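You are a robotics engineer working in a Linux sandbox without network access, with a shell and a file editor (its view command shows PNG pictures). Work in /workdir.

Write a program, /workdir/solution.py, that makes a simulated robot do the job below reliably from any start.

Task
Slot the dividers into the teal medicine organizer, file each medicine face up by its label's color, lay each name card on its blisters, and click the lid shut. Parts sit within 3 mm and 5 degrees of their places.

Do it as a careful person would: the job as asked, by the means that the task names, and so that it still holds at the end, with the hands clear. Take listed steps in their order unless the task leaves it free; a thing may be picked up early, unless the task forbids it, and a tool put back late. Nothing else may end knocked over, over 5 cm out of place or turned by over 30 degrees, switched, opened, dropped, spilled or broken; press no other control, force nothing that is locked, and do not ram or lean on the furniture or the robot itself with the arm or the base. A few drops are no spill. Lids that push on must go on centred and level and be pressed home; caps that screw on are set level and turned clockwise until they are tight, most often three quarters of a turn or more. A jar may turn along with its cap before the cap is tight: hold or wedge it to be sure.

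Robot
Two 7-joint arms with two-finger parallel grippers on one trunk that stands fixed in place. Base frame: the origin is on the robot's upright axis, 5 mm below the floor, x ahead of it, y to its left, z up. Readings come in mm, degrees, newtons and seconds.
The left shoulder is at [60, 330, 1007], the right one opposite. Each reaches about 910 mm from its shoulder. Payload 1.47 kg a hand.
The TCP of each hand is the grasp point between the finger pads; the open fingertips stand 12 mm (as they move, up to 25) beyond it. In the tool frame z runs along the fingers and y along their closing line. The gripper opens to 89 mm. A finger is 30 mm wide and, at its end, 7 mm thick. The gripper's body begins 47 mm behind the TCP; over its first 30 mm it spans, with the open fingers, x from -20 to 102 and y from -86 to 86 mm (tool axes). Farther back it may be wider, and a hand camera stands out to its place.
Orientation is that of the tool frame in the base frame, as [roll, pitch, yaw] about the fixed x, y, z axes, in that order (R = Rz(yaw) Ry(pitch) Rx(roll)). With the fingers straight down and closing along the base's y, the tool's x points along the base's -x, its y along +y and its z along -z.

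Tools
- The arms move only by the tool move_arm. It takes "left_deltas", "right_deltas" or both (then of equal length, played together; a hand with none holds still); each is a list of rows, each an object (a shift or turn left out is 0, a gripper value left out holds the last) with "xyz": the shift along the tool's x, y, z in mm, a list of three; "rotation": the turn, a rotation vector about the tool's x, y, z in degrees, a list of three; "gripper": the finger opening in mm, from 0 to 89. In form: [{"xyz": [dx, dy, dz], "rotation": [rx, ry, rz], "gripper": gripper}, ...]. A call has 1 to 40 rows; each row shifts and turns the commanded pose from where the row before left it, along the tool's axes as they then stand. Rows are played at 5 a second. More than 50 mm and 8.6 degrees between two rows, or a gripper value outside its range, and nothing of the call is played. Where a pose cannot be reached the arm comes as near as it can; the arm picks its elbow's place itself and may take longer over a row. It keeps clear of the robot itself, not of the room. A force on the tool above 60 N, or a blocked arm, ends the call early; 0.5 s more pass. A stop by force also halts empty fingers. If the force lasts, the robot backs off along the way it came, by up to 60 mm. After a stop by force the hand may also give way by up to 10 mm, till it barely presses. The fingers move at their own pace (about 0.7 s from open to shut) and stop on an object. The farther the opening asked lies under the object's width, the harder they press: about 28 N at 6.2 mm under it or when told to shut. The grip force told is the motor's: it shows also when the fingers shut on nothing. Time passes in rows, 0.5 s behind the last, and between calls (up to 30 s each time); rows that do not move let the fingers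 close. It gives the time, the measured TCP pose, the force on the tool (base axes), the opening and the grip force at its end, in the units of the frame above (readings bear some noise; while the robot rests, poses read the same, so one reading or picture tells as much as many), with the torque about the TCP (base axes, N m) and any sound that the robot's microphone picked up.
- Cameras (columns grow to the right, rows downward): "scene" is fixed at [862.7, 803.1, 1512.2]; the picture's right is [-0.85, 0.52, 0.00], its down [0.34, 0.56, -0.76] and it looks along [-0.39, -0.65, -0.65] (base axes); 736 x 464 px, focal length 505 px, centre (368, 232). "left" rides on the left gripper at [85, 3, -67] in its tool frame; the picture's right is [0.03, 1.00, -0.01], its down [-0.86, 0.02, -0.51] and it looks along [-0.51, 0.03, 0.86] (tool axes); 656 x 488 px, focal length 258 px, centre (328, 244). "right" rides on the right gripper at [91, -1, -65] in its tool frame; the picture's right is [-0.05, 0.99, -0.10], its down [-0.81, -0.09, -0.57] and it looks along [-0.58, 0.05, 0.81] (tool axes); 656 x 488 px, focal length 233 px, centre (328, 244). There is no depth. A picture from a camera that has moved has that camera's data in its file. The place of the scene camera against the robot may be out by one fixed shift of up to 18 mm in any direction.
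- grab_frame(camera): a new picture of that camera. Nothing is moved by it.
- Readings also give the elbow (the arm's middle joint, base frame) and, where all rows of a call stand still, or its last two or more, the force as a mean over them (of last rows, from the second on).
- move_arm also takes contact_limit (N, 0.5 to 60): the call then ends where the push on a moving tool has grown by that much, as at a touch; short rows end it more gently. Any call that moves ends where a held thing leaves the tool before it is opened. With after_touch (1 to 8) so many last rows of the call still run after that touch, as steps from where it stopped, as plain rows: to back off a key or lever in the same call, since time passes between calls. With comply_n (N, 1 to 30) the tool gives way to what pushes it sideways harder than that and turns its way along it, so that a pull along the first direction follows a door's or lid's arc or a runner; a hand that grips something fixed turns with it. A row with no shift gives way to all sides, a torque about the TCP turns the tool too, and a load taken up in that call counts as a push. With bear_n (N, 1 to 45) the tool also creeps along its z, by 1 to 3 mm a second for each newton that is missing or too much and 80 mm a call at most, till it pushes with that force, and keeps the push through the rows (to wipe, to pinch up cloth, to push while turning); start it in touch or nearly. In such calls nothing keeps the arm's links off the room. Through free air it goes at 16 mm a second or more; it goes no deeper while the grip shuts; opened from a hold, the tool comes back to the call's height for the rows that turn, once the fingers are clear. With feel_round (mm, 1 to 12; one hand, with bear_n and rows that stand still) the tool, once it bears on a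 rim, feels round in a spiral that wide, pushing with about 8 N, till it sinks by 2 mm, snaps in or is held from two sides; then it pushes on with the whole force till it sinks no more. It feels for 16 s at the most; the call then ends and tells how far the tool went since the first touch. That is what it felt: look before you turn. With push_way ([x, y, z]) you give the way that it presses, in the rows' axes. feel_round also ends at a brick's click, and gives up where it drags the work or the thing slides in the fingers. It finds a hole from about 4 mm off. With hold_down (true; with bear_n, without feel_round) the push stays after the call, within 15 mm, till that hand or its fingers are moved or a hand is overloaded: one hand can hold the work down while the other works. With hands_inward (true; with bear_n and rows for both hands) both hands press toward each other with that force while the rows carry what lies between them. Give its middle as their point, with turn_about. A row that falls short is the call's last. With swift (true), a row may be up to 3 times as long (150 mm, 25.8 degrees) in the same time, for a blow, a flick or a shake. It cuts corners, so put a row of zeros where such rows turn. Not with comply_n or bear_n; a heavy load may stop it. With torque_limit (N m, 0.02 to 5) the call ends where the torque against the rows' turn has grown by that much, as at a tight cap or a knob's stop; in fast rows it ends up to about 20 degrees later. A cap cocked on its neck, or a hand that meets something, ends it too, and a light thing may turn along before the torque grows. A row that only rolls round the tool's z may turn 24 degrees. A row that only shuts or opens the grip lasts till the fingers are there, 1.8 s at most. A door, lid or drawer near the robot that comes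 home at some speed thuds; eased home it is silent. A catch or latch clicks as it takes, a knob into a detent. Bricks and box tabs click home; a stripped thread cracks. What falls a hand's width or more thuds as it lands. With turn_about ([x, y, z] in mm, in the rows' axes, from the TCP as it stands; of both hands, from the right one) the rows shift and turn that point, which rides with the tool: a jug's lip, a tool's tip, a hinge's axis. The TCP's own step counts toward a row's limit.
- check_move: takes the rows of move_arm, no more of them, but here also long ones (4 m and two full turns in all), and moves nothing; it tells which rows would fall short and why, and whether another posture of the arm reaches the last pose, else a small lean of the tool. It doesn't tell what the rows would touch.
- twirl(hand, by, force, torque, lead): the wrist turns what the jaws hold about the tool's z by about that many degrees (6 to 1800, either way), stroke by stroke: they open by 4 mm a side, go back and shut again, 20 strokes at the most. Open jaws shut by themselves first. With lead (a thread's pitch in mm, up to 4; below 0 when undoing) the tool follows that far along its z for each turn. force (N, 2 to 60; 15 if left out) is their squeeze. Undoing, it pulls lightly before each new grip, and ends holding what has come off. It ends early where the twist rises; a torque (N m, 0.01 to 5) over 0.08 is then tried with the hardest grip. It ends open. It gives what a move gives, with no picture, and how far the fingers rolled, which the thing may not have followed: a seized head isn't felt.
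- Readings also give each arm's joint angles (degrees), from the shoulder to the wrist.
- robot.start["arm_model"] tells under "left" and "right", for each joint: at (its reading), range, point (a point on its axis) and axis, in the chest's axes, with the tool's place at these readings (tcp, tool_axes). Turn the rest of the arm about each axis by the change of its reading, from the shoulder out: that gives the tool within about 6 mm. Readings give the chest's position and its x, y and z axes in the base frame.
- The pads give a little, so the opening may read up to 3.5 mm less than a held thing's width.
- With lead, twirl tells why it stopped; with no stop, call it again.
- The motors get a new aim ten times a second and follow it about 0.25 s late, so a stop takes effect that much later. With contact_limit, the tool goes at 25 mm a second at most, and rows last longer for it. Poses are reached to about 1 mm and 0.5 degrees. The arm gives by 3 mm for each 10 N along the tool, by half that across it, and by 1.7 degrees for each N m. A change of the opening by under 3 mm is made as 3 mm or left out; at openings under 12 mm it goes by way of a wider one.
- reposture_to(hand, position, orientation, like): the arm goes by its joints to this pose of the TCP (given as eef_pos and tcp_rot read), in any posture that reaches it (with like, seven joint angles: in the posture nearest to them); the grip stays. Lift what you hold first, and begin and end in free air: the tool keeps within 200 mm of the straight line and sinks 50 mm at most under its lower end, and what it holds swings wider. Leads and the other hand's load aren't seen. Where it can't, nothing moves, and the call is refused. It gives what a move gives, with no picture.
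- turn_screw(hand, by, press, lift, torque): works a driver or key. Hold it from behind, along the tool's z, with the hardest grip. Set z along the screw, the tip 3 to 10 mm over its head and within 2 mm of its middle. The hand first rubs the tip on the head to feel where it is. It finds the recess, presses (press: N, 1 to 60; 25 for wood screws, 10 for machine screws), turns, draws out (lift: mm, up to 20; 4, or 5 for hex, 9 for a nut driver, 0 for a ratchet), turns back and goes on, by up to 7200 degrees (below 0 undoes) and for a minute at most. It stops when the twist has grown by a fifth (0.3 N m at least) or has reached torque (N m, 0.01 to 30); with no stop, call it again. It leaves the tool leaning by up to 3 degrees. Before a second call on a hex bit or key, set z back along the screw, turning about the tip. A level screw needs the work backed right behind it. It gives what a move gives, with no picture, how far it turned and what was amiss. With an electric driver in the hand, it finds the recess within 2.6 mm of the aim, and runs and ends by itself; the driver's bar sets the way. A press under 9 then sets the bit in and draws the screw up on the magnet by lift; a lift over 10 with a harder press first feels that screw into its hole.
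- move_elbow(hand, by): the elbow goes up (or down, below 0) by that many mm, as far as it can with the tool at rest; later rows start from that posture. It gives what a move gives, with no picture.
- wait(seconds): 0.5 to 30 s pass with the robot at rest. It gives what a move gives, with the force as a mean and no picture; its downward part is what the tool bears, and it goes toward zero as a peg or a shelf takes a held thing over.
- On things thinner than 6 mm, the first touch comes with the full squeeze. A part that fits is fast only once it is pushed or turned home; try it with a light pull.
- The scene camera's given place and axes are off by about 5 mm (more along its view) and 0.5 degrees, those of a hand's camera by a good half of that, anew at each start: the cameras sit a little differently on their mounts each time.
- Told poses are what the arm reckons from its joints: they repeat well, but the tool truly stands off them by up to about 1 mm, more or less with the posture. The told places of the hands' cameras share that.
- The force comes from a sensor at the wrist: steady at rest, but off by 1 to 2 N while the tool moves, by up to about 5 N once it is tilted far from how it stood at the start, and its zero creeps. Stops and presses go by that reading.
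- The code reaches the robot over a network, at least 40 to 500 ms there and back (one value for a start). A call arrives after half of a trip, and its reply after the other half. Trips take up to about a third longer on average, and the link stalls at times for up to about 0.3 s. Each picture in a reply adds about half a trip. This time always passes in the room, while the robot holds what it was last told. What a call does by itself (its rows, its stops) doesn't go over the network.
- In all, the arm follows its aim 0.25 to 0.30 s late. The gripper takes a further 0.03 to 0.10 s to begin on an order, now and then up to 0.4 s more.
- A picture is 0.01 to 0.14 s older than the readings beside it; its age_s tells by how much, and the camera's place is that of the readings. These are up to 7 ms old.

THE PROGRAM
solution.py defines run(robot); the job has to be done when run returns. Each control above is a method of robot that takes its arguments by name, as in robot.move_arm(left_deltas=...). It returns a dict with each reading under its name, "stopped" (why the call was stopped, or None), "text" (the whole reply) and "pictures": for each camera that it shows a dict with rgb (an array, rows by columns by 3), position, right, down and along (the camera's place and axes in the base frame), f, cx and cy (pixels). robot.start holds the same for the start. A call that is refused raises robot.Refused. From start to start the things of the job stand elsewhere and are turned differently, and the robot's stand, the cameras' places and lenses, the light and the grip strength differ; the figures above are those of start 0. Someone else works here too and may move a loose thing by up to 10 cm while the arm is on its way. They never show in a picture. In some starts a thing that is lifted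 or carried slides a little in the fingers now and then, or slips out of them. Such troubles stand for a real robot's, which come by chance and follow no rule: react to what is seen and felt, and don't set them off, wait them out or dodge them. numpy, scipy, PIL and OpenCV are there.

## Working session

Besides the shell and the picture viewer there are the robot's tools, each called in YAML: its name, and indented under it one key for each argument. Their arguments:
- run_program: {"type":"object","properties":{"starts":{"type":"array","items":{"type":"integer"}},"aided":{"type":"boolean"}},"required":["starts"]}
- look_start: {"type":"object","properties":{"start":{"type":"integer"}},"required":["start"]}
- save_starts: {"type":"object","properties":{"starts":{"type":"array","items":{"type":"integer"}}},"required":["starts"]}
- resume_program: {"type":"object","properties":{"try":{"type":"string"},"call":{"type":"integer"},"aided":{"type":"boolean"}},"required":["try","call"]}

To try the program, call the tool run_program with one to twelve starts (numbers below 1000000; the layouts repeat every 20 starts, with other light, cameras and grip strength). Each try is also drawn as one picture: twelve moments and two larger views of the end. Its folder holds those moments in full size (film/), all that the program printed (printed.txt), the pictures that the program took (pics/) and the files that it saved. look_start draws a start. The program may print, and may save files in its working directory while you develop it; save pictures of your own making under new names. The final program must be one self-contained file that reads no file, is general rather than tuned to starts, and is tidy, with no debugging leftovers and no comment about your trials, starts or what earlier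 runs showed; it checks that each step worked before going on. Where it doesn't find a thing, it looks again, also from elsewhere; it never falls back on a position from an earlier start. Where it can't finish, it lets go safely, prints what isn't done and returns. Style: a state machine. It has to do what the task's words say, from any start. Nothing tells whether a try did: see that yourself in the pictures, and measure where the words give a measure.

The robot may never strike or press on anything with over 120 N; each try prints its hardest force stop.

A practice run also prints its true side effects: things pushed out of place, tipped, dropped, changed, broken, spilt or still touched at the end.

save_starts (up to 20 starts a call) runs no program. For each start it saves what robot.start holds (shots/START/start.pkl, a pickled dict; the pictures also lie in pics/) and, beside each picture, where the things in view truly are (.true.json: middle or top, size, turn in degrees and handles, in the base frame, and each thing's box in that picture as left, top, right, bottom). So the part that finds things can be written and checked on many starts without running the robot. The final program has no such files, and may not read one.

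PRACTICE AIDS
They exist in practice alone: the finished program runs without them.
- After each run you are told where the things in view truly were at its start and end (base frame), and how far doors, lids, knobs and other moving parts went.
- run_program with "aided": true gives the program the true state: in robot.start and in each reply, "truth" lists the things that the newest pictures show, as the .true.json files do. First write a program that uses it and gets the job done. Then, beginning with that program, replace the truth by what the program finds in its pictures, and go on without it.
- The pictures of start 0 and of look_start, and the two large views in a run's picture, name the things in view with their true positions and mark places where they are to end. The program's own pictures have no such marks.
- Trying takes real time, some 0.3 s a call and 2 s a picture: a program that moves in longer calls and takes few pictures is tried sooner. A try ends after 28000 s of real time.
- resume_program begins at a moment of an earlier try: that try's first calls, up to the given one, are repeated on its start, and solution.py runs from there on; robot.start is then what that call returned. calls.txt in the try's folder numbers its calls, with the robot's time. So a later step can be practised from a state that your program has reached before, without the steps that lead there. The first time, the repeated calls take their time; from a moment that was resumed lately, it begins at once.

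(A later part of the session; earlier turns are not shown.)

```bash
cd /workdir && cat dev/build.py dev/truth.py dev/logged.py dev/hist.py dev/vd.py dev/lg.py dev/ed.py; ls dev; ls runs/024_start312; df -h /workdir | tail -1
```

```text
import sys,glob
def source(parts):
    return ''.join(open(f).read() for f in sorted(glob.glob('/workdir/dev/src/*.py')) if f.split('/')[-1][0] in parts)
def module(parts='abcdefgh'):
    import types
    m=types.ModuleType('sol'); sys.modules['sol']=m
    s=source(parts); open('/tmp/sol_%s.py'%parts,'w').write(s)
    exec(compile(s,'/tmp/sol_%s.py'%parts,'exec'),m.__dict__); return m
if __name__=='__main__':
    s=source(sys.argv[1]).rstrip()+'\n'
    for f in sys.argv[2:]: s+='\n\n'+open(f).read()
    compile(s,'s','exec'); open('/workdir/solution.py','w').write(s); print(s.count('\n'),'lines')
NAMES={'divider holder':(HOLDER,'wood'),'white divider':(DIVIDER,'white'),'cold and cough carton':(CARTON,'red'),'antacid tub':(TUB,'purple'),'lip gel pot':(POT,'yellow'),
 'blue blister bundle':(BUNDLE,'blue'),'green blister bundle':(BUNDLE,'green'),'pink blister bundle':(BUNDLE,'pink'),
 'cramp relief card':(CARD,'blue'),'gas relief card':(CARD,'green'),'allergy relief card':(CARD,'pink')}
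TRUE_CELLS={'pink':(0,0),'green':(0,1),'blue':(0,2),'yellow':(1,0),'purple':(1,1),'red':(1,2)}
def true_box(truth):
    for t in truth:
        if t['name']=='teal medicine organizer': return level(*t['centre'][:2],(t['centre'][2]+sum(t['foot_top_z']))/3-21,t['yaw']+90)@shift(.5)
def true_things(truth):
    out=[]
    for t in truth:
        if t['name'] in NAMES:
            k,c=NAMES[t['name']]
            th=Thing(k,c,level(*t['centre'][:2],(t['centre'][2]+sum(t['foot_top_z']))/3,0 if k.round else t['yaw']+(90 if k is DIVIDER else 0))); th.tilt=t['tilt']; out.append(th)
    return out
def true_errands():
    E=[Errand(DIVIDER,'white',shift(x,y,FLOOR+18),0) for x in ROWS[::-1] for y in SLOTS[::-1]]
    for c,k in MEDICINES.items():
        r,col=TRUE_CELLS[c]; E.append(Errand(k,c,level(ROWS[r],COLUMNS[col],FLOOR+k.size[2]/2,-90),1))
    for c,k in MEDICINES.items():
        r,col=TRUE_CELLS[c]
        if k is BUNDLE: E.append(Errand(CARD,c,level(ROWS[r],COLUMNS[col],FLOOR+21.2+.75,-90),2))
    return E
import pickle, builtins, copy, traceback, time as _time
class Logged:
    def __init__(s,r):
        s.r=r; s.start=r.start; s.Refused=r.Refused; s.f=open('log.txt','w'); s.n=0; s.pics=[]; s.job=None; s.state=''
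    def w(s,*a): builtins.print(*a,file=s.f,flush=True)
    def move_arm(s,**k):
        s.n+=1; l=(inject(s,k) if 'inject' in globals() else None) or s.r.move_arm(**k); h='left' if 'left_deltas' in k else 'right'; rows=k[h+'_deltas']
        f=lambda v:' '.join('%.1f'%x for x in v)
        s.w('%3d %5.1f %s n%-2d'%(s.n,l['time_s'],h[0],len(rows)),f(l[h+'_eef_pos']),'|',f(l[h+'_tcp_rot']),'| F',f(l[h+'_force']),'| g',f([r['gripper'] for r in rows if 'gripper' in r]),'o',l[h+'_opening'],l[h+'_gripper_force'],'el %.0f j %.0f %.0f %.0f %.0f tw %.0f'%(l[h+'_elbow'][2],*np.take(l[h+'_joint angles'],[0,1,2,4]),l[h+'_joint angles'][6]+180),' '.join('%s=%s'%(a[:4],b) for a,b in k.items() if 'deltas' not in a),'STOP '+l['stopped'][11:].replace('the force on the tool changed by as much as was asked','force').replace('the commanded pose is now the measured one','')[:90] if l['stopped'] else '')
        for ln in l['text'].split('\n'):
            if not ln.startswith(('time_s','left_','right_','chest','truth','stopped in','stops so far')) and 'joints allow' not in ln: s.w('      TEXT',ln[:200])
        return l
    def __getattr__(s,name):
        def call(**k):
            s.n+=1; l=getattr(s.r,name)(**k); s.w('%3d'%s.n,name,str(k)[:80],l.get('stopped')); return l
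        return call
    def grab_frame(s,camera):
        s.n+=1; l=s.r.grab_frame(camera=camera); j=s.job
        s.pics.append(dict(eyes={a.name:(e.mount,e.gains) for a,e in j.eyes.items()},n=s.n,cam=camera,state=s.state,truth=l.get('truth'),opening=j.arm.opening if j.arm else 89,tool=j.arm.pose if j.arm else None,holding=bool(j.held),hold=j.held.hold if j.held else j.plan.grips[0].hold if j.plan else None,
            errand=j.scene.errands.index(j.errand) if j.errand else None,thing=j.thing.pose if j.thing else None,box=j.scene.box,lid=j.scene.lid,
            things=[(t.kind.name,t.colour,t.pose) for t in j.scene.things],errands=[(e.kind.name,e.colour,e.seat,e.done) for e in j.scene.errands]))
        s.w('%3d pic'%s.n,camera); return l
def run(robot):
    global print
    if 'RESUME' in globals(): robot.start['pictures']={c:robot.grab_frame(camera=c)['pictures'][c] for c in('left','right')}
    L=Logged(robot); job=L.job=Job(L)
    if 'RESUME' in globals(): RESUME(job)
    def print(*a): L.w('PRINT',*a); builtins.print(L.n,' '.join(map(str,a))[:90] if 'Trace' not in str(a) and 'File' not in str(a) else a[0])
    for st in State:
        if hasattr(job,st.value):
            def wrapped(f=getattr(job,st.value),name=st.value):
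                L.state=name; t=_time.process_time()
                if name!='choose': L.w('--',name,job.errand if name=='approach' else '', 'cost %.0f lean %.0f'%(job.plan.cost,tilt(job.thing.pose@job.plan.grips[0].hold@DOWN)) if name=='approach' else '')
                return f()
            setattr(job,st.value,wrapped)
    for a in job.arms:
        def follow(path,*x,a=a,f=a.follow,**k):
            r=f(path,*x,**k); L.w('      err',np.round((inv(path[-1])@a.pose)[:3,3],1),np.round(spin_of(inv(path[-1])@a.pose),1)); return r
        a.follow=follow
    global fit_organizer,settle,fit_thing
    def fo(views,scene,f=fit_organizer):
        r=f(views,scene); B=true_box(L.pics[-1]['truth'] or [])
        L.w('      BOX %.2f %d'%(r.share,r.count),'moved %.1f'%apart(r.pose,scene.box),*([] if B is None else ['E',np.round((inv(B)@r.pose)[:3,3],1),round(heading(inv(B)@r.pose),1)])); return r
    def rep(tag,r,kind,colour):
        T=[t for t in true_things(L.pics[-1]['truth'] or []) if t.kind is kind and t.colour==colour]
        if r is None: return L.w('     ',tag,kind.name,None)
        E=inv(min(T,key=lambda t:apart(t.pose,r.pose)).pose)@r.pose if T else None
        L.w('     ',tag,kind.name,'%.2f %d'%(r.share,r.count),'off %.1f %.1f'%job.scene.offset(r.pose,job.errand),*([] if E is None else ['E',np.round(E[:3,3],1),round(wrap(heading(E),180),1)*(not kind.round)]))
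    def se(views,kind,colour,*a,f=settle):
        r=f(views,kind,colour,*a)
        if L.state=='approach': rep('FIT',r,kind,colour)
        return r
    def ft(views,kind,colour,*a,f=fit_thing,**k):
        r=f(views,kind,colour,*a,**k)
        if L.state=='check': rep('CHK',r,kind,colour)
        return r
    fit_organizer,settle,fit_thing=fo,se,ft
    try: job.run()
    except Exception: print(traceback.format_exc()[-600:])
    else:
        T=robot.grab_frame(camera='scene').get('truth'); B=true_box(T or [])
        if B is not None:
            sc=Scene(box=B); o=[]
            for t in true_things(T):
                if t.kind is not HOLDER: o.append((*min(sc.offset(t.pose,e) for e in job.scene.errands if e.wants(t)),t.tilt,t.colour[:2]+t.kind.name[0]))
            o.sort(reverse=True); L.w('END',o); builtins.print('END n%d'%len(o),*('%s %.1f'%(x[3],x[0]) for x in o[:3]),'yaw %.0f tilt %d'%(max(x[1] for x in o),max(x[2] for x in o)))
    finally:
        pickle.dump(dict(pics=L.pics,start={k:v for k,v in robot.start.items() if k!='pictures'}),open('log.pkl','wb'))
# offsets (u,v) of each filed thing: at its check, before the lid, at the last picture
from vd import *
for run in runs(sys.argv[1]):
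    recs=pickle.load(open('/workdir/runs/%s/log.pkl'%run,'rb'))['pics']; E=list_errands(LABELS); H=collections.defaultdict(list)
    for r in recs:
        B=true_box(r['truth'] or [])
        if B is None: continue
        for t in true_things(r['truth']):
            for e in E[4:]:
                if e.wants(t) and apart(B@e.seat,t.pose)<9: H[t.colour[:2]+t.kind.name[0]].append((r['n'],r['state'],(inv(B)@t.pose-e.seat)[:2,3]))
    print(run,'last truth',max(r['n'] for r in recs if r['truth']),recs[-1]['n'])
    for k,h in H.items():
        o=[h[0]]
        for x in h[1:]:
            if norm(x[2]-o[-1][2])>.8: o.append(x)
        print('  ',k,' '.join('%d%s(%.1f %.1f)'%(n,s[:2],*d) for n,s,d in o))
from common import *
from data import load
from mont import mont
class FakeEye:
    def __init__(s,st,name):
        s.arm=Arm(types.SimpleNamespace(start=st),name); s.told_mount=inv(s.arm.pose)@camera_pose(st['pictures'][name]); s.mount=s.told_mount.copy(); s.gains=np.ones(3)
def view_of(eye,r):
    eye.arm.opening=r['opening']; return View(eye,r.pic)
def draw(view,model,pose,S=2,im=None,col=(255,0,0),reach=None):
    if im is None: im=cv2.resize(view.rgb.astype(np.uint8),None,fx=S,fy=S,interpolation=cv2.INTER_CUBIC)
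    def dot(p,c): cv2.circle(im,tuple(np.round(((p+.5)*S-.5)*16).astype(int).tolist()),14,c,-1,cv2.LINE_AA,4)
    for patch,o in (model.outlines(view,pose) if model else []):
        for p in view.project(moved(pose,o[0])): dot(p,col)
    if reach:
        e=find_edges(view,model,pose,reach)
        for p,w in zip(e.pixels,e.weights):
            if w>.3: dot(p,(0,255,0))
    return im
def crop(im,view,point,w,h,S):
    u,v=((view.project(point)+.5)*S).astype(int); return Image.fromarray(im).crop((u-w//2,v-h//2,u+w//2,v+h//2))
KINDS={k.name:k for k in (DIVIDER,CARTON,TUB,POT,BUNDLE,CARD)}
LABELS={c:(ROWS[r],COLUMNS[k]) for c,(r,k) in TRUE_CELLS.items()}
def scene_of(r,B):
    return Scene(box=B,lid=r['lid'],labels=LABELS,errands=[Errand(KINDS[k],c,seat,0,done) for k,c,seat,done in r['errands']])
def held_screen(r):
    return [r['tool']@inv(r['hold'])@swollen(KINDS[r['errands'][r['errand']][0]].block,2)] if r['holding'] else []
def eyes_of(run,st):
    MO=pickle.load(open('/workdir/tmp/mounts2.pkl','rb')); E={}
    for name in('left','right'): e=E[name]=FakeEye(st,name); e.mount,e.gains,_=MO[run,name]
    return E
def target(r):
    k,c=r['errands'][r['errand']][:2]; k=KINDS[k]; T=[t for t in true_things(r['truth']) if t.kind is k and t.colour==c]
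    ref=r['thing'] if r['state']=='approach' else r['tool'] if r['holding'] else r['box']@r['errands'][r['errand']][2]
    return min(T,key=lambda t:apart(t.pose,ref)) if T else None
def own_eyes(run,st,recs):
    E={}
    for name in('left','right'):
        e=E[name]=Eye(types.SimpleNamespace(start=st),Arm(types.SimpleNamespace(start=st),name))
        V=[view_of(e,r) for r in recs if r['state']=='survey' and r['cam']==name][:3]
        e.find_mount(V); e.balance(V[0],find_organizer(V[0]).pose)
    return E
def topdown(view,pose,half=60,S=3):
    g=np.arange(-half,half,1/S); P=np.stack(np.broadcast_arrays(-g[:,None],-g[None,:],0),-1)
    return Image.fromarray(np.clip(sample(view.rgb,view.project(moved(pose,P)))*view.eye.gains,0,255).astype(np.uint8))
KINDS['divider holder']=HOLDER
def views_at(run,ns):
    """views and the scene of the pictures numbered ns"""
    st,recs=load(run); R={r['n']:r for r in recs}; V=[]
    for n in ns:
        r=R[n]; e=FakeEye(st,r['cam']); e.mount,e.gains=r['eyes'][r['cam']]; V.append(view_of(e,r))
    sc=Scene(box=r['box'],lid=r['lid'],labels=LABELS,errands=list_errands(LABELS),things=[Thing(KINDS[k],c,p) for k,c,p in r['things']])
    for e,q in zip(sc.errands,r['errands']): e.done=q[3]
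    return V,sc,r
import sys,re
t=open('/workdir/runs/%s/log.txt'%sys.argv[1]).read()
t=re.sub(r'\n.*stops so far.*','',t); t=re.sub(r'\n\s+err ',' e',t); t=re.sub(r' +',' ',t).replace('[ ','[').replace(' ]',']').replace('-0.0','0').replace('-0. ','0 ').replace('180.0','180').replace('the force on the tool changed by as much as was asked','force')
a,b=int(sys.argv[2]),int(sys.argv[3]); n=0
for l in t.split('\n'):
    m=re.match(r' ?(\d+) ',l)
    if m: n=int(m[1])
    if a<=n<=b and (len(sys.argv)<5 or re.search(sys.argv[4],l)): print(l.strip()[:210])
def sub(p,*pairs):
    s=open(p).read()
    for a,b in zip(pairs[::2],pairs[1::2]):
        assert a in s,(p,a)
        s=s.replace(a,b)
    open(p,'w').write(s)
def between(p,a,b,new):
    s=open(p).read(); i=s.index(a); j=s.index(b,i+1) if b else len(s)
    open(p,'w').write(s[:i]+new+s[j:])
aided.py
build.py
cal_all.py
cal_box.py
cal_fingers.py
cal_mount.py
common.py
data.py
e1.py
e2.py
e3.py
e4.py
ed.py
g1.py
g2.py
g3.py
g4.py
g5.py
hist.py
inject.py
lg.py
lint.py
logged.py
mk_eyes.py
mont.py
moves.py
pinches.py
post.py
pp.py
resume.py
slides.py
src
summ.py
t_box.py
t_carry.py
t_check.py
t_drops.py
t_fallen.py
t_fallen2.py
t_fill.py
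t_hand.py
t_hover.py
t_lost.py
t_plan.py
t_post.py
t_ribs.py
t_survey.py
t_tour.py
t_tumble.py
truth.py
vd.py
vlib.py
x_div.py
x_drops.py
x_pinch.py
x_pinch2.py
x_pinch3.py
x_press.py
xlib.py
calls.txt
film
film.png
log.pkl
log.txt
pics
printed.txt
solution.py
/dev/vda        252G  5.4G   76G   7% /
```

View /workdir/tmp/m.png

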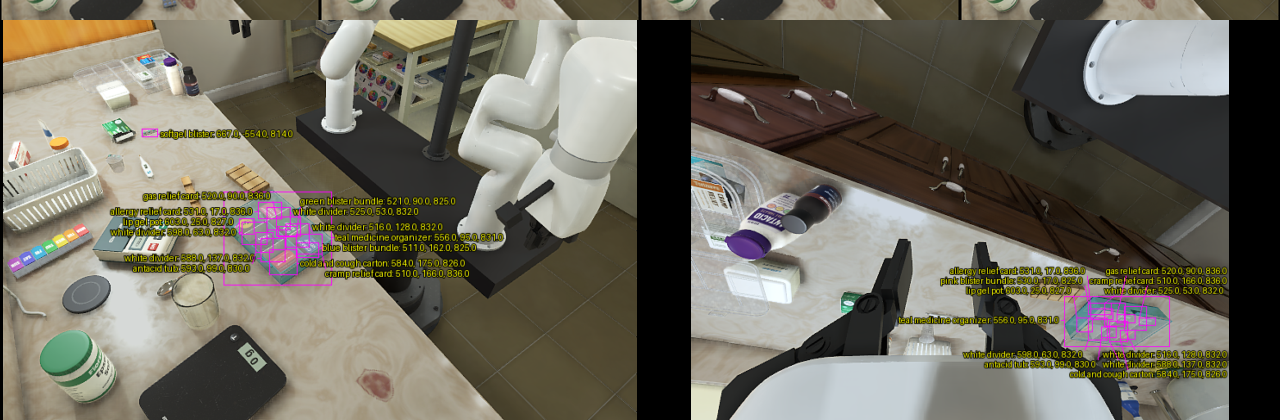

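```bash
cd /workdir && ls start0 start0/pics shots | head -60; cat shots/0/pics/000_scene.true.json | head -c 3000
```

```text
shots:
0
1
10
1000
1001
1002
1003
11
12
13
14
15
16
17
18
19
2
20
21
22
23
24
25
26
27
3
4
40
41
42
43
5
500000
500001
6
7
8
9
999998
999999

start0:
pics

start0/pics:
000_left.json
000_left.png
000_right.json
000_right.png
000_scene.json
000_scene.png
{"time_s": 0.0, "things": [{"name": "teal medicine organizer", "centre": [544.0, 198.0, 846.0], "size": [230.0, 151.0, 42.0], "yaw": -99.0, "tilt": 0, "foot_top_z": [825.0, 867.0], "box": [291, 214, 409, 330]}, {"name": "white divider", "centre": [505.0, 38.0, 843.0], "size": [2.0, 69.0, 36.0], "yaw": 126.0, "tilt": 0, "foot_top_z": [825.0, 861.0], "box": [317, 200, 333, 232]}, {"name": "white divider", "centre": [534.0, -9.0, 848.0], "size": [2.0, 69.0, 36.0], "yaw": 126.0, "tilt": 0, "foot_top_z": [830.0, 866.0], "box": [295, 192, 312, 222]}, {"name": "white divider", "centre": [553.0, -35.0, 848.0], "size": [2.0, 69.0, 36.0], "yaw": 126.0, "tilt": 0, "foot_top_z": [830.0, 866.0], "box": [281, 189, 299, 219]}, {"name": "white divider", "centre": [571.0, -61.0, 848.0], "size": [2.0, 69.0, 36.0], "yaw": 126.0, "tilt": 0, "foot_top_z": [830.0, 866.0], "box": [268, 185, 286, 215]}, {"name": "cold and cough carton", "centre": [491.0, 491.0, 837.0], "size": [54.0, 32.0, 24.0], "yaw": 44.0, "tilt": 0, "foot_top_z": [825.0, 849.0], "box": [456, 349, 482, 390]}, {"name": "antacid tub", "centre": [550.0, 478.0, 841.0], "size": [38.0, 38.0, 32.0], "yaw": -92.0, "tilt": 0, "foot_top_z": [825.0, 857.0], "box": [422, 363, 448, 395]}, {"name": "lip gel pot", "centre": [611.0, 391.0, 837.0], "size": [35.0, 35.0, 24.0], "yaw": -134.0, "tilt": 0, "foot_top_z": [825.0, 849.0], "box": [360, 344, 382, 370]}, {"name":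 "blue blister bundle", "centre": [461.0, 562.0, 836.0], "size": [48.0, 32.0, 21.0], "yaw": 87.0, "tilt": 0, "foot_top_z": [825.0, 846.0], "box": [496, 378, 534, 416]}, {"name": "cramp relief card", "centre": [665.0, -131.0, 841.0], "size": [50.0, 38.0, 2.0], "yaw": -92.0, "tilt": 0, "foot_top_z": [840.0, 841.0], "box": [215, 192, 238, 209]}, {"name": "green blister bundle", "centre": [556.0, 554.0, 836.0], "size": [48.0, 32.0, 21.0], "yaw": -50.0, "tilt": 0, "foot_top_z": [825.0, 846.0], "box": [444, 407, 481, 440]}, {"name": "gas relief card", "centre": [672.0, 27.0, 841.0], "size": [50.0, 38.0, 2.0], "yaw": -92.0, "tilt": 0, "foot_top_z": [840.0, 841.0], "box": [237, 232, 262, 252]}, {"name": "pink blister bundle", "centre": [499.0, 379.0, 836.0], "size": [48.0, 32.0, 21.0], "yaw": 179.0, "tilt": 0, "foot_top_z": [825.0, 846.0], "box": [406, 312, 439, 340]}, {"name": "allergy relief card", "centre": [669.0, -52.0, 841.0], "size": [50.0, 38.0, 2.0], "yaw": -92.0, "tilt": 0, "foot_top_z": [840.0, 841.0], "box": [225, 211, 247, 229]}, {"name": "teal medicine organizer lid", "centre": [664.0, 179.0, 936.0], "handles": [[706.0, 173.0, 1005.0]], "moves": "turns", "axis": [0.16, 0.99, 0.0], "pivot": [621.0, 186.0, 868.0], "now": 122.0, "shut_open": [0.0, 122.0], "box": [236, 186, 328, 316]}, {"name": "divider holder", "centre": [543.0, -22.0, 833.0], "size": [128.0, 60.0, 15.0], "yaw": -54.0, "tilt": 0, "foot_top_z": [825.0, 840.0], "box": [265, 196, 326, 229]}]}
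```

View /workdir/start0/pics/000_right.png

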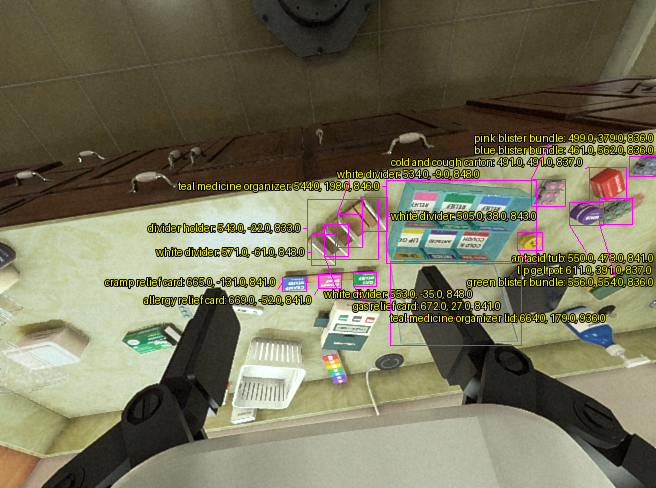

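```bash
cd /workdir && python3 dev/build.py abcdefgh
```

```text
1904 lines
```

run_program:
  starts: [415,416]

```text
start 415: the program ran to its end; ended at 648 s after 350 calls; force stops 0; side effects: none; picture: runs/025_start415/film.png
truly, at the start (base frame, mm): teal medicine organizer middle [380.0, 94.0, 839.0], turned -78.0 degrees; white divider middle [361.0, -115.0, 841.0], turned 135.0 degrees; white divider middle [383.0, -138.0, 841.0], turned 135.0 degrees; white divider middle [406.0, -160.0, 841.0], turned 135.0 degrees; white divider middle [429.0, -183.0, 841.0], turned 135.0 degrees; cold and cough carton middle [391.0, 269.0, 830.0], turned -140.0 degrees; antacid tub middle [275.0, 350.0, 834.0], turned 85.0 degrees; lip gel pot middle [391.0, 346.0, 830.0], turned -107.0 degrees; blue blister bundle middle [303.0, 257.0, 829.0], turned 51.0 degrees; cramp relief card middle [509.0, -238.0, 834.0], turned -79.0 degrees; green blister bundle middle [499.0, 462.0, 829.0], turned 19.0 degrees; gas relief card middle [476.0, -66.0, 834.0], turned -79.0 degrees; pink blister bundle middle [325.0, 437.0, 829.0], turned 32.0 degrees; allergy relief card middle [492.0, -152.0, 834.0], turned -79.0 degrees; teal medicine organizer lid middle [498.0, 120.0, 930.0], turned to 122.0 degrees (shut 0.0, open 122.0); scale tare button middle [534.0, 326.0, 837.0], slid to -0.0 (shut 0.0, open 2.0)
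truly, at the end (base frame, mm): teal medicine organizer middle [383.0, 94.0, 839.0], turned -77.0 degrees; white divider middle [362.0, 29.0, 823.0], turned 85.0 degrees; white divider middle [428.0, 66.0, 840.0], turned -77.0 degrees; white divider middle [339.0, 123.0, 840.0], turned 103.0 degrees; white divider middle [429.0, -183.0, 841.0], turned 135.0 degrees; cold and cough carton middle [403.0, 177.0, 834.0], turned -77.0 degrees; antacid tub middle [420.0, 103.0, 838.0], turned 94.0 degrees; lip gel pot middle [437.0, 29.0, 834.0], turned -102.0 degrees; blue blister bundle middle [332.0, 159.0, 833.0], turned 103.0 degrees; cramp relief card middle [330.0, 159.0, 844.0], turned -77.0 degrees; green blister bundle middle [348.0, 86.0, 834.0], turned 103.0 degrees; gas relief card middle [347.0, 87.0, 845.0], turned -76.0 degrees; pink blister bundle middle [365.0, 14.0, 835.0], turned 103.0 degrees; allergy relief card middle [365.0, 13.0, 846.0], turned -76.0 degrees; sponge middle [478.0, 584.0, 835.0]; scale tare button middle [534.0, 326.0, 837.0], slid to -0.0 (shut 0.0, open 2.0)
truly, parts that move: teal medicine organizer lid turns from 0 (shut) to 122 (open) degrees: 122 at the start, -0 to 122 on the way, -0 at the end; scale tare button slides from 0 (shut) to 2 (open) mm: -0 at the start, -0 to -0 on the way, -0 at the end; thermometer key slides from 0 (shut) to 2 (open) mm: -0 at the start, -0 to -0 on the way, -0 at the end; print key slides from 0 (shut) to 2 (open) mm: -0 at the start, -0 to -0 on the way, -0 at the end; next name key slides from 0 (shut) to 2 (open) mm: -0 at the start, -0 to -0 on the way, -0 at the end; left drawer slides from 0 (shut) to 340 (open) mm: 0 at the start, 0 to 0 on the way, 0 at the end
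approach: the white divider is not where it was
approach: the green blister bundle is not where it was
The organizer is filled and shut.

start 416: the program ran to its end; ended at 476 s after 279 calls; force stops 0; side effects: none; picture: runs/025_start416/film.png
truly, at the start (base frame, mm): teal medicine organizer middle [485.0, 62.0, 843.0], turned -97.0 degrees; white divider middle [442.0, -167.0, 845.0], turned 110.0 degrees; white divider middle [453.0, -197.0, 845.0], turned 110.0 degrees; white divider middle [464.0, -227.0, 845.0], turned 110.0 degrees; white divider middle [476.0, -257.0, 845.0], turned 110.0 degrees; cold and cough carton middle [498.0, 333.0, 834.0], turned 25.0 degrees; antacid tub middle [499.0, 211.0, 838.0], turned -47.0 degrees; lip gel pot middle [598.0, 203.0, 834.0], turned 26.0 degrees; blue blister bundle middle [471.0, 434.0, 833.0], turned 40.0 degrees; cramp relief card middle [586.0, -291.0, 837.0], turned -106.0 degrees; green blister bundle middle [435.0, 307.0, 833.0], turned -66.0 degrees; gas relief card middle [632.0, -129.0, 837.0], turned -106.0 degrees; pink blister bundle middle [556.0, 408.0, 833.0], turned 113.0 degrees; allergy relief card middle [609.0, -210.0, 837.0], turned -106.0 degrees; teal medicine organizer lid middle [604.0, 47.0, 934.0], turned to 122.0 degrees (shut 0.0, open 122.0); divider holder middle [459.0, -212.0, 830.0], turned -70.0 degrees
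truly, at the end (base frame, mm): teal medicine organizer middle [486.0, 62.0, 843.0], turned -98.0 degrees; white divider middle [528.0, 94.0, 844.0], turned -98.0 degrees; white divider middle [518.0, 19.0, 844.0], turned -98.0 degrees; white divider middle [456.0, 103.0, 844.0], turned 82.0 degrees; white divider middle [445.0, 29.0, 844.0], turned 82.0 degrees; cold and cough carton middle [533.0, 129.0, 838.0], turned 82.0 degrees; antacid tub middle [522.0, 56.0, 842.0], turned -82.0 degrees; lip gel pot middle [513.0, -17.0, 838.0], turned 163.0 degrees; blue blister bundle middle [460.0, 139.0, 837.0], turned 82.0 degrees; cramp relief card middle [460.0, 141.0, 848.0], turned -98.0 degrees; green blister bundle middle [451.0, 67.0, 837.0], turned -97.0 degrees; gas relief card middle [451.0, 68.0, 848.0], turned -98.0 degrees; pink blister bundle middle [441.0, -9.0, 837.0], turned 83.0 degrees; allergy relief card middle [440.0, -8.0, 848.0], turned -98.0 degrees; softgel blister middle [619.0, -586.0, 826.0], turned -88.0 degrees; softgel blister middle [655.0, -507.0, 826.0], turned -103.0 degrees
truly, parts that move: teal medicine organizer lid turns from 0 (shut) to 122 (open) degrees: 122 at the start, -0 to 122 on the way, -0 at the end; scale tare button slides from 0 (shut) to 2 (open) mm: -0 at the start, -0 to -0 on the way, -0 at the end; printer power key slides from 0 (shut) to 2 (open) mm: -0 at the start, -0 to -0 on the way, -0 at the end; print key slides from 0 (shut) to 2 (open) mm: -0 at the start, -0 to -0 on the way, -0 at the end; next name key slides from 0 (shut) to 2 (open) mm: -0 at the start, -0 to -0 on the way, -0 at the end; left drawer slides from 0 (shut) to 340 (open) mm: 0 at the start, 0 to 0 on the way, 0 at the end; thermometer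 key slides from 0 (shut) to 1 (open) mm: -0 at the start, -0 to -0 on the way, -0 at the end
The organizer is filled and shut.
```

```bash
cd /workdir; head -c 6000 runs/025_start415/calls.txt; ls runs/025_start415/pics | head -150 | tr '\n' ' '; cat dev/data.py dev/common.py dev/mont.py
```

```text
1 5.0 s move_arm
2 6.5 s reposture_to
3 8.3 s move_arm
4 8.4 s grab_frame
5 10.8 s move_arm
6 10.9 s grab_frame
7 13.4 s move_arm
8 13.5 s grab_frame
9 16.6 s move_arm
10 16.7 s grab_frame
11 18.4 s move_arm
12 18.5 s grab_frame
13 21.4 s move_arm
14 21.5 s grab_frame
15 25.1 s move_arm
16 26.6 s reposture_to
17 31.8 s move_arm
18 31.9 s grab_frame
19 34.3 s move_arm
20 34.4 s grab_frame
21 36.9 s move_arm
22 37.0 s grab_frame
23 40.3 s move_arm
24 40.4 s grab_frame
25 42.1 s move_arm
26 42.2 s grab_frame
27 44.9 s move_arm
28 45.0 s grab_frame
29 77.7 s move_arm
30 77.8 s grab_frame
31 79.1 s move_arm
32 79.2 s grab_frame
33 82.5 s move_arm
34 83.5 s move_arm
35 85.0 s move_arm
36 86.4 s move_arm
37 91.5 s move_arm
38 91.5 s grab_frame
39 92.7 s move_arm
40 95.8 s move_arm
41 95.9 s grab_frame
42 97.3 s move_arm
43 98.9 s move_arm
44 99.0 s grab_frame
45 104.7 s move_arm
46 107.4 s move_arm
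47 107.5 s grab_frame
48 108.8 s move_arm
49 108.9 s grab_frame
50 111.9 s move_arm
51 113.1 s move_arm
52 114.5 s move_arm
53 116.0 s move_arm
54 121.0 s move_arm
55 121.1 s grab_frame
56 122.3 s move_arm
57 125.4 s move_arm
58 125.5 s grab_frame
59 126.9 s move_arm
60 128.5 s move_arm
61 128.6 s grab_frame
62 134.1 s move_arm
63 135.5 s reposture_to
64 138.2 s move_arm
65 138.3 s grab_frame
66 139.6 s move_arm
67 139.7 s grab_frame
68 143.0 s move_arm
69 144.3 s move_arm
70 145.7 s move_arm
71 147.3 s move_arm
72 149.6 s move_arm
73 149.7 s grab_frame
74 150.9 s move_arm
75 153.9 s move_arm
76 154.0 s grab_frame
77 155.4 s move_arm
78 157.1 s move_arm
79 157.2 s grab_frame
80 162.2 s move_arm
81 166.8 s move_arm
82 166.9 s grab_frame
83 168.2 s move_arm
84 168.3 s grab_frame
85 172.4 s move_arm
86 172.5 s grab_frame
87 174.5 s move_arm
88 174.6 s grab_frame
89 176.6 s move_arm
90 176.8 s grab_frame
91 180.3 s move_arm
92 180.4 s grab_frame
93 182.1 s move_arm
94 182.2 s grab_frame
95 183.9 s move_arm
96 184.0 s grab_frame
97 188.3 s move_arm
98 192.4 s move_arm
99 192.5 s grab_frame
100 194.4 s move_arm
101 194.6 s grab_frame
102 196.7 s move_arm
103 196.8 s grab_frame
104 200.3 s move_arm
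105 200.4 s grab_frame
106 202.1 s move_arm
107 202.2 s grab_frame
108 204.1 s move_arm
109 204.2 s grab_frame
110 238.3 s move_arm
111 238.4 s grab_frame
112 239.7 s move_arm
113 239.8 s grab_frame
114 243.0 s move_arm
115 244.1 s move_arm
116 245.3 s move_arm
117 246.8 s move_arm
118 248.2 s move_arm
119 248.3 s grab_frame
120 249.5 s move_arm
121 251.3 s move_arm
122 253.2 s move_arm
123 256.2 s move_arm
124 256.4 s grab_frame
125 257.8 s move_arm
126 259.5 s move_arm
127 259.6 s grab_frame
128 263.7 s move_arm
129 263.8 s grab_frame
130 265.1 s move_arm
131 265.1 s grab_frame
132 268.4 s move_arm
133 269.4 s move_arm
134 270.7 s move_arm
135 272.1 s move_arm
136 274.8 s move_arm
137 274.9 s grab_frame
138 276.1 s move_arm
139 278.9 s move_arm
140 279.0 s grab_frame
141 280.2 s move_arm
142 281.9 s move_arm
143 282.0 s grab_frame
144 289.2 s move_arm
145 289.3 s grab_frame
146 290.6 s move_arm
147 290.8 s grab_frame
148 294.0 s move_arm
149 295.1 s move_arm
150 296.5 s move_arm
151 297.8 s move_arm
152 299.4 s move_arm
153 301.9 s move_arm
154 302.0 s grab_frame
155 303.2 s move_arm
156 306.4 s move_arm
157 306.7 s grab_frame
158 307.9 s move_arm
159 309.5 s move_arm
160 309.6 s grab_frame
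161 313.8 s move_arm
162 313.9 s grab_frame
163 315.2 s move_arm
164 315.3 s grab_frame
165 318.6 s move_arm
166 319.6 s move_arm
167 321.1 s move_arm
168 322.3 s move_arm
169 323.8 s move_arm
170 327.4 s move_arm
171 327.5 s grab_frame
172 328.7 s move_arm
173 331.5 s move_arm
174 331.6 s grab_frame
175 332.8 s move_arm
176 334.4 s move_arm
177 334.5 s grab_frame
178 339.3 s move_arm
179 348.0 s move_arm
180 349.0 s move_arm
181 349.1 s grab_frame
182 350.4 s move_arm
183 350.5 s grab_frame
184 353.6 s move_arm
185 354.6 s move_arm
186 360.4 s move_arm
187 361.9 s move_arm
188 364.3 s move_arm
189 364.4 s grab_frame
190 365.6 s move_arm
191 368.6 s move_arm
192 368.7 s grab_frame
193 369.9 s move_arm
194 371.6 s move_arm
195 371.7 s grab_frame
196 378.4 s move_arm
197 378.5 s grab_frame
198 379.9 s move_arm
199 380.0 s grab_frame
200 385.0 s move_arm
201 385.1 s grab_frame
202 387.9 s move_arm
203 388.0 s grab_frame
204 391.5 s move_arm
205 391.6 s grab_frame
206 393.7 s move_arm
207 393.8 s grab_frame
208 395.9 s move_arm
209 396.0 s grab_frame
210 401.5 s move_arm
211 401.6 s grab_frame
212 404.8 s move_arm
213 406.8 s reposture_to
214 413.0 s move_arm
215 413.1 s grab_frame
216 415.9 s move_arm
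217 416.0 s grab_frame
218 418.7 s move_arm
219 418.9 s grab_frame
220 421.1 s move_arm
221 421.2 s grab_frame
222 423.3 s move_arm
223 423.4 s grab_frame
224 427.8 s move_arm
225 427.9 s grab_frame
226 444.2 s move_arm
227 448.1 s move_arm
228 448.2 s grab_frame
229 449.6 s move_arm
230 449.7 s grab_frame
231 453.0 s move_arm
232 454.0 s move_arm
233 455.4 s move_arm
234 456.9 s move_arm
235 460.2 s move_arm
236 460.3 s grab_frame
237 461.5 s move_arm
238 464.5 s move_arm
239 464.6 s grab_frame
240 465.9 s move_arm
241 467.5 s move_arm
242 467.6 s grab_frame
243 471.8 s move_arm
244 473.3 s reposture_to
245 482.0 s move_arm
246 483.3 s move_arm
247 483.4 s grab_frame
248 484.7 s move_arm
249 484.8 s grab_frame
250 487.8 s move_arm
251 489.1 s move_arm
252 490.5 s move_arm
253 491.8 s move_arm
254 493.2 s move_arm
255 495.8 s move_arm
256 495.9 s grab_frame
257 497.1 s move_arm
258 500.0 s move_arm
259 500.1 s grab_frame
260 501.2 s move_arm
261 502.9 s move_arm
262 503.0 s grab_frame
263 508.3 s move_arm
264 510.0 s reposture_to
265 512.6 s move_arm
266 512.7 s grab_frame
267 514.0 s move_arm
268 514.1 s grab_frame
269 517.1 s move_arm
270 518.1 s move_arm
271 519.6 s move_arm
272 520.8 s move_arm
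273 522.3 s move_arm
274 525.3 s move_arm
275 525.4 s grab_frame
276 526.5 s move_arm
277 529.4 s move_arm
278 529.5 s grab_frame
279 530.7 s move_arm
280 532.3 s move_arm
281 532.4 s grab_frame
282 536.3 s move_arm
283 536.4 s grab_fra000_left.json 000_left.png 000_right.json 000_right.png 000_scene.json 000_scene.png 005_left.json 005_left.png 007_left.json 007_left.png 010_left.json 010_left.png 012_left.json 012_left.png 015_left.json 015_left.png 017_left.json 017_left.png 023_right.json 023_right.png 025_right.json 025_right.png 028_right.json 028_right.png 030_right.json 030_right.png 033_right.json 033_right.png 035_right.json 035_right.png 038_right.json 038_right.png 040_right.json 040_right.png 048_right.json 048_right.png 051_right.json 051_right.png 055_right.json 055_right.png 059_right.json 059_right.png 061_right.json 061_right.png 069_right.json 069_right.png 072_right.json 072_right.png 076_right.json 076_right.png 081_right.json 081_right.png 083_right.json 083_right.png 090_right.json 090_right.png 094_right.json 094_right.png 097_right.json 097_right.png 101_right.json 101_right.png 103_right.json 103_right.png 106_right.json 106_right.png 108_right.json 108_right.png 110_right.json 110_right.png 112_right.json 112_right.png 115_right.json 115_right.png 117_right.json 117_right.png 121_left.json 121_left.png 123_left.json 123_left.png 125_left.json 125_left.png 127_left.json 127_left.png 129_left.json 129_left.png 132_left.json 132_left.png 135_left.json 135_left.png 137_left.json 137_left.png 143_left.json 143_left.png 149_left.json 149_left.png 152_left.json 152_left.png 154_left.json 154_left.png 157_left.json 157_left.png 163_left.json 163_left.png 166_left.json 166_left.png 170_left.json 170_left.png 172_left.json 172_left.png 174_left.json 174_left.png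 182_left.json 182_left.png 185_left.json 185_left.png 189_left.json 189_left.png 191_left.json 191_left.png 193_left.json 193_left.png 201_left.json 201_left.png 204_left.json 204_left.png 207_left.json 207_left.png 212_left.json 212_left.png 214_left.json 214_left.png 220_left.json 220_left.png 224_left.json 224_left.png 227_left.json 227_left.png 229_left.json 229_left.png 231_left.json 231_left.png 233_left.json 233_left.png 235_left.json 235_left.png 238_left.json 238_left.png 240_left.json 240_left.png import pickle,glob,json,os,numpy as np
from PIL import Image
from mont import mont
class Rec(dict):
    @property
    def pic(s):
        p=json.load(open(s['file'][:-4]+'.json')); p={k:np.array(v) if isinstance(v,list) else v for k,v in p.items()}
        p['rgb']=np.array(Image.open(s['file']).convert('RGB')); return p
def load(run):
    d='/workdir/runs/'+run; L=pickle.load(open(d+'/log.pkl','rb'))
    fs=sorted((f for f in glob.glob(d+'/pics/*.png') if not os.path.basename(f).startswith('000_') and 'scene' not in f),key=lambda f:int(os.path.basename(f).split('_')[0]))
    fs=fs[max(0,len(fs)-len(L['pics'])):]
    recs=[Rec(r,file=f,run=run) for r,f in zip(L['pics'],fs)]
    assert all(r['cam'] in r['file'] for r in recs)
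    st=dict(L['start']); st['pictures']={c:Rec(file=sorted(glob.glob(d+'/pics/*_%s.png'%c))[0]).pic for c in('left','right')}
    return st,recs
if __name__=='__main__':
    import sys
    ims=[];lab=[]
    for a in sys.argv[3:]:
        if '_' in a: R={r['n']:r for r in load(a)[1]}; nm=a
        else:
            n=min(k for k in R if k>=int(a)); ims.append(R[n]['file']); lab.append('%s %d %s'%(nm,n,R[n]['state']))
    mont(ims,int(sys.argv[1]),'/workdir/tmp/m.png',float(sys.argv[2]),lab)
import sys,re,glob,os,pickle,json,time,types; sys.path.insert(0,'/workdir/dev')
import build,data
from PIL import Image
from mont import mont
sol=build.module(os.environ.get('PARTS','abcdefgh')); globals().update({k:v for k,v in sol.__dict__.items() if k[0]!='_'}); exec(open('/workdir/dev/truth.py').read())
def runs(pat): return sorted(os.path.basename(f) for p in pat.split(',') for f in glob.glob('/workdir/runs/'+p))
np.set_printoptions(precision=2,suppress=True,linewidth=200)
import sys
from PIL import Image, ImageDraw
def mont(files,cols,out,scale=1.0,labels=None):
    ims=[Image.open(f).convert('RGB') if isinstance(f,str) else f for f in files]
    w=max(i.width for i in ims);h=max(i.height for i in ims)
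    w=int(w*scale);h=int(h*scale)
    rows=(len(ims)+cols-1)//cols
    M=Image.new('RGB',(w*cols,h*rows))
    for k,i in enumerate(ims):
        i=i.resize((int(i.width*scale),int(i.height*scale)),Image.LANCZOS)
        d=ImageDraw.Draw(i); 
        lab=str(labels[k]) if labels else (files[k][-30:] if isinstance(files[k],str) else str(k))
        d.rectangle((0,0,6*len(lab)+4,12),fill=(0,0,0)); d.text((2,0),lab,fill=(255,255,0))
        M.paste(i,((k%cols)*w,(k//cols)*h))
    M.save(out)
if __name__=='__main__':
    mont(sys.argv[4:],int(sys.argv[2]),sys.argv[1],float(sys.argv[3]))
```

```bash
cd /workdir && P=runs/025_start415/pics; python3 dev/mont.py tmp/m.png 3 1 $P/090_right.png $P/094_right.png $P/097_right.png $P/101_right.png $P/103_right.png $P/106_right.png
```

```text
(no output)
```

View /workdir/tmp/m.png

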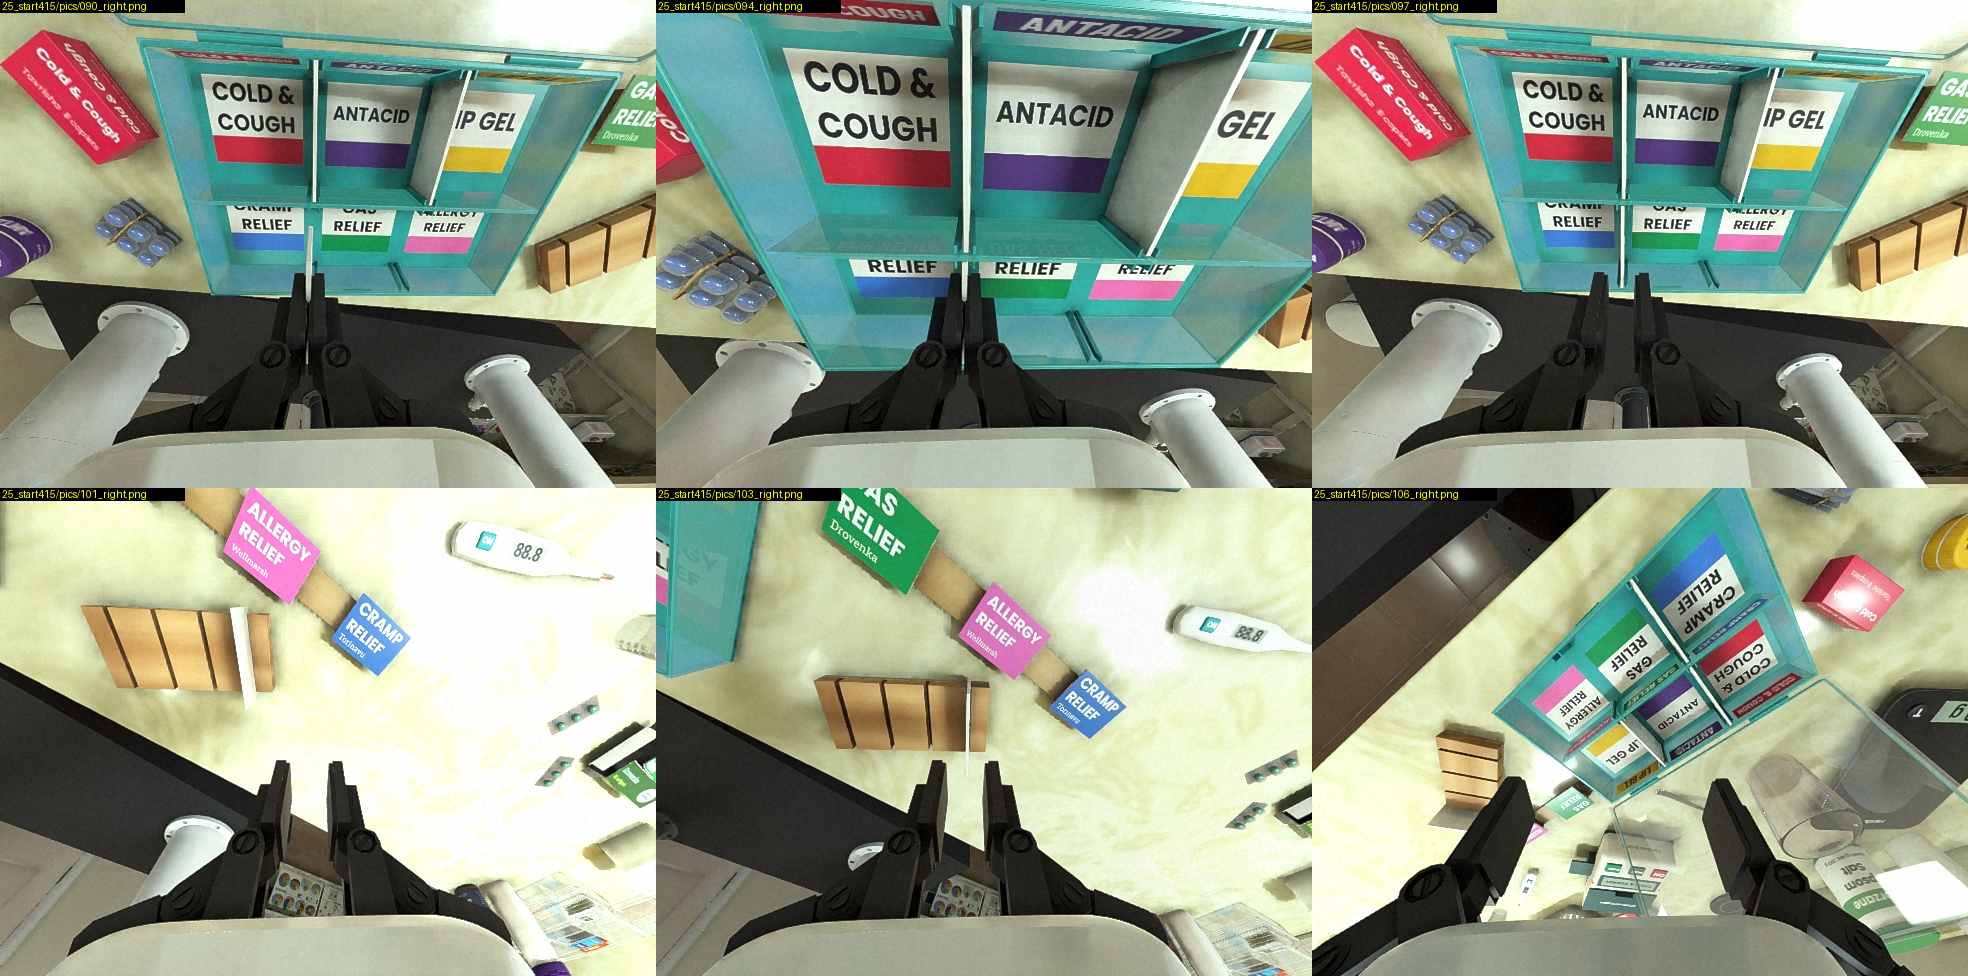

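```bash
cd /workdir && P=runs/025_start415/pics; python3 dev/mont.py tmp/m.png 3 0.8 $P/121_left.png $P/135_left.png $P/137_left.png $P/143_left.png $P/149_left.png $P/152_left.png
```

```text
(no output)
```

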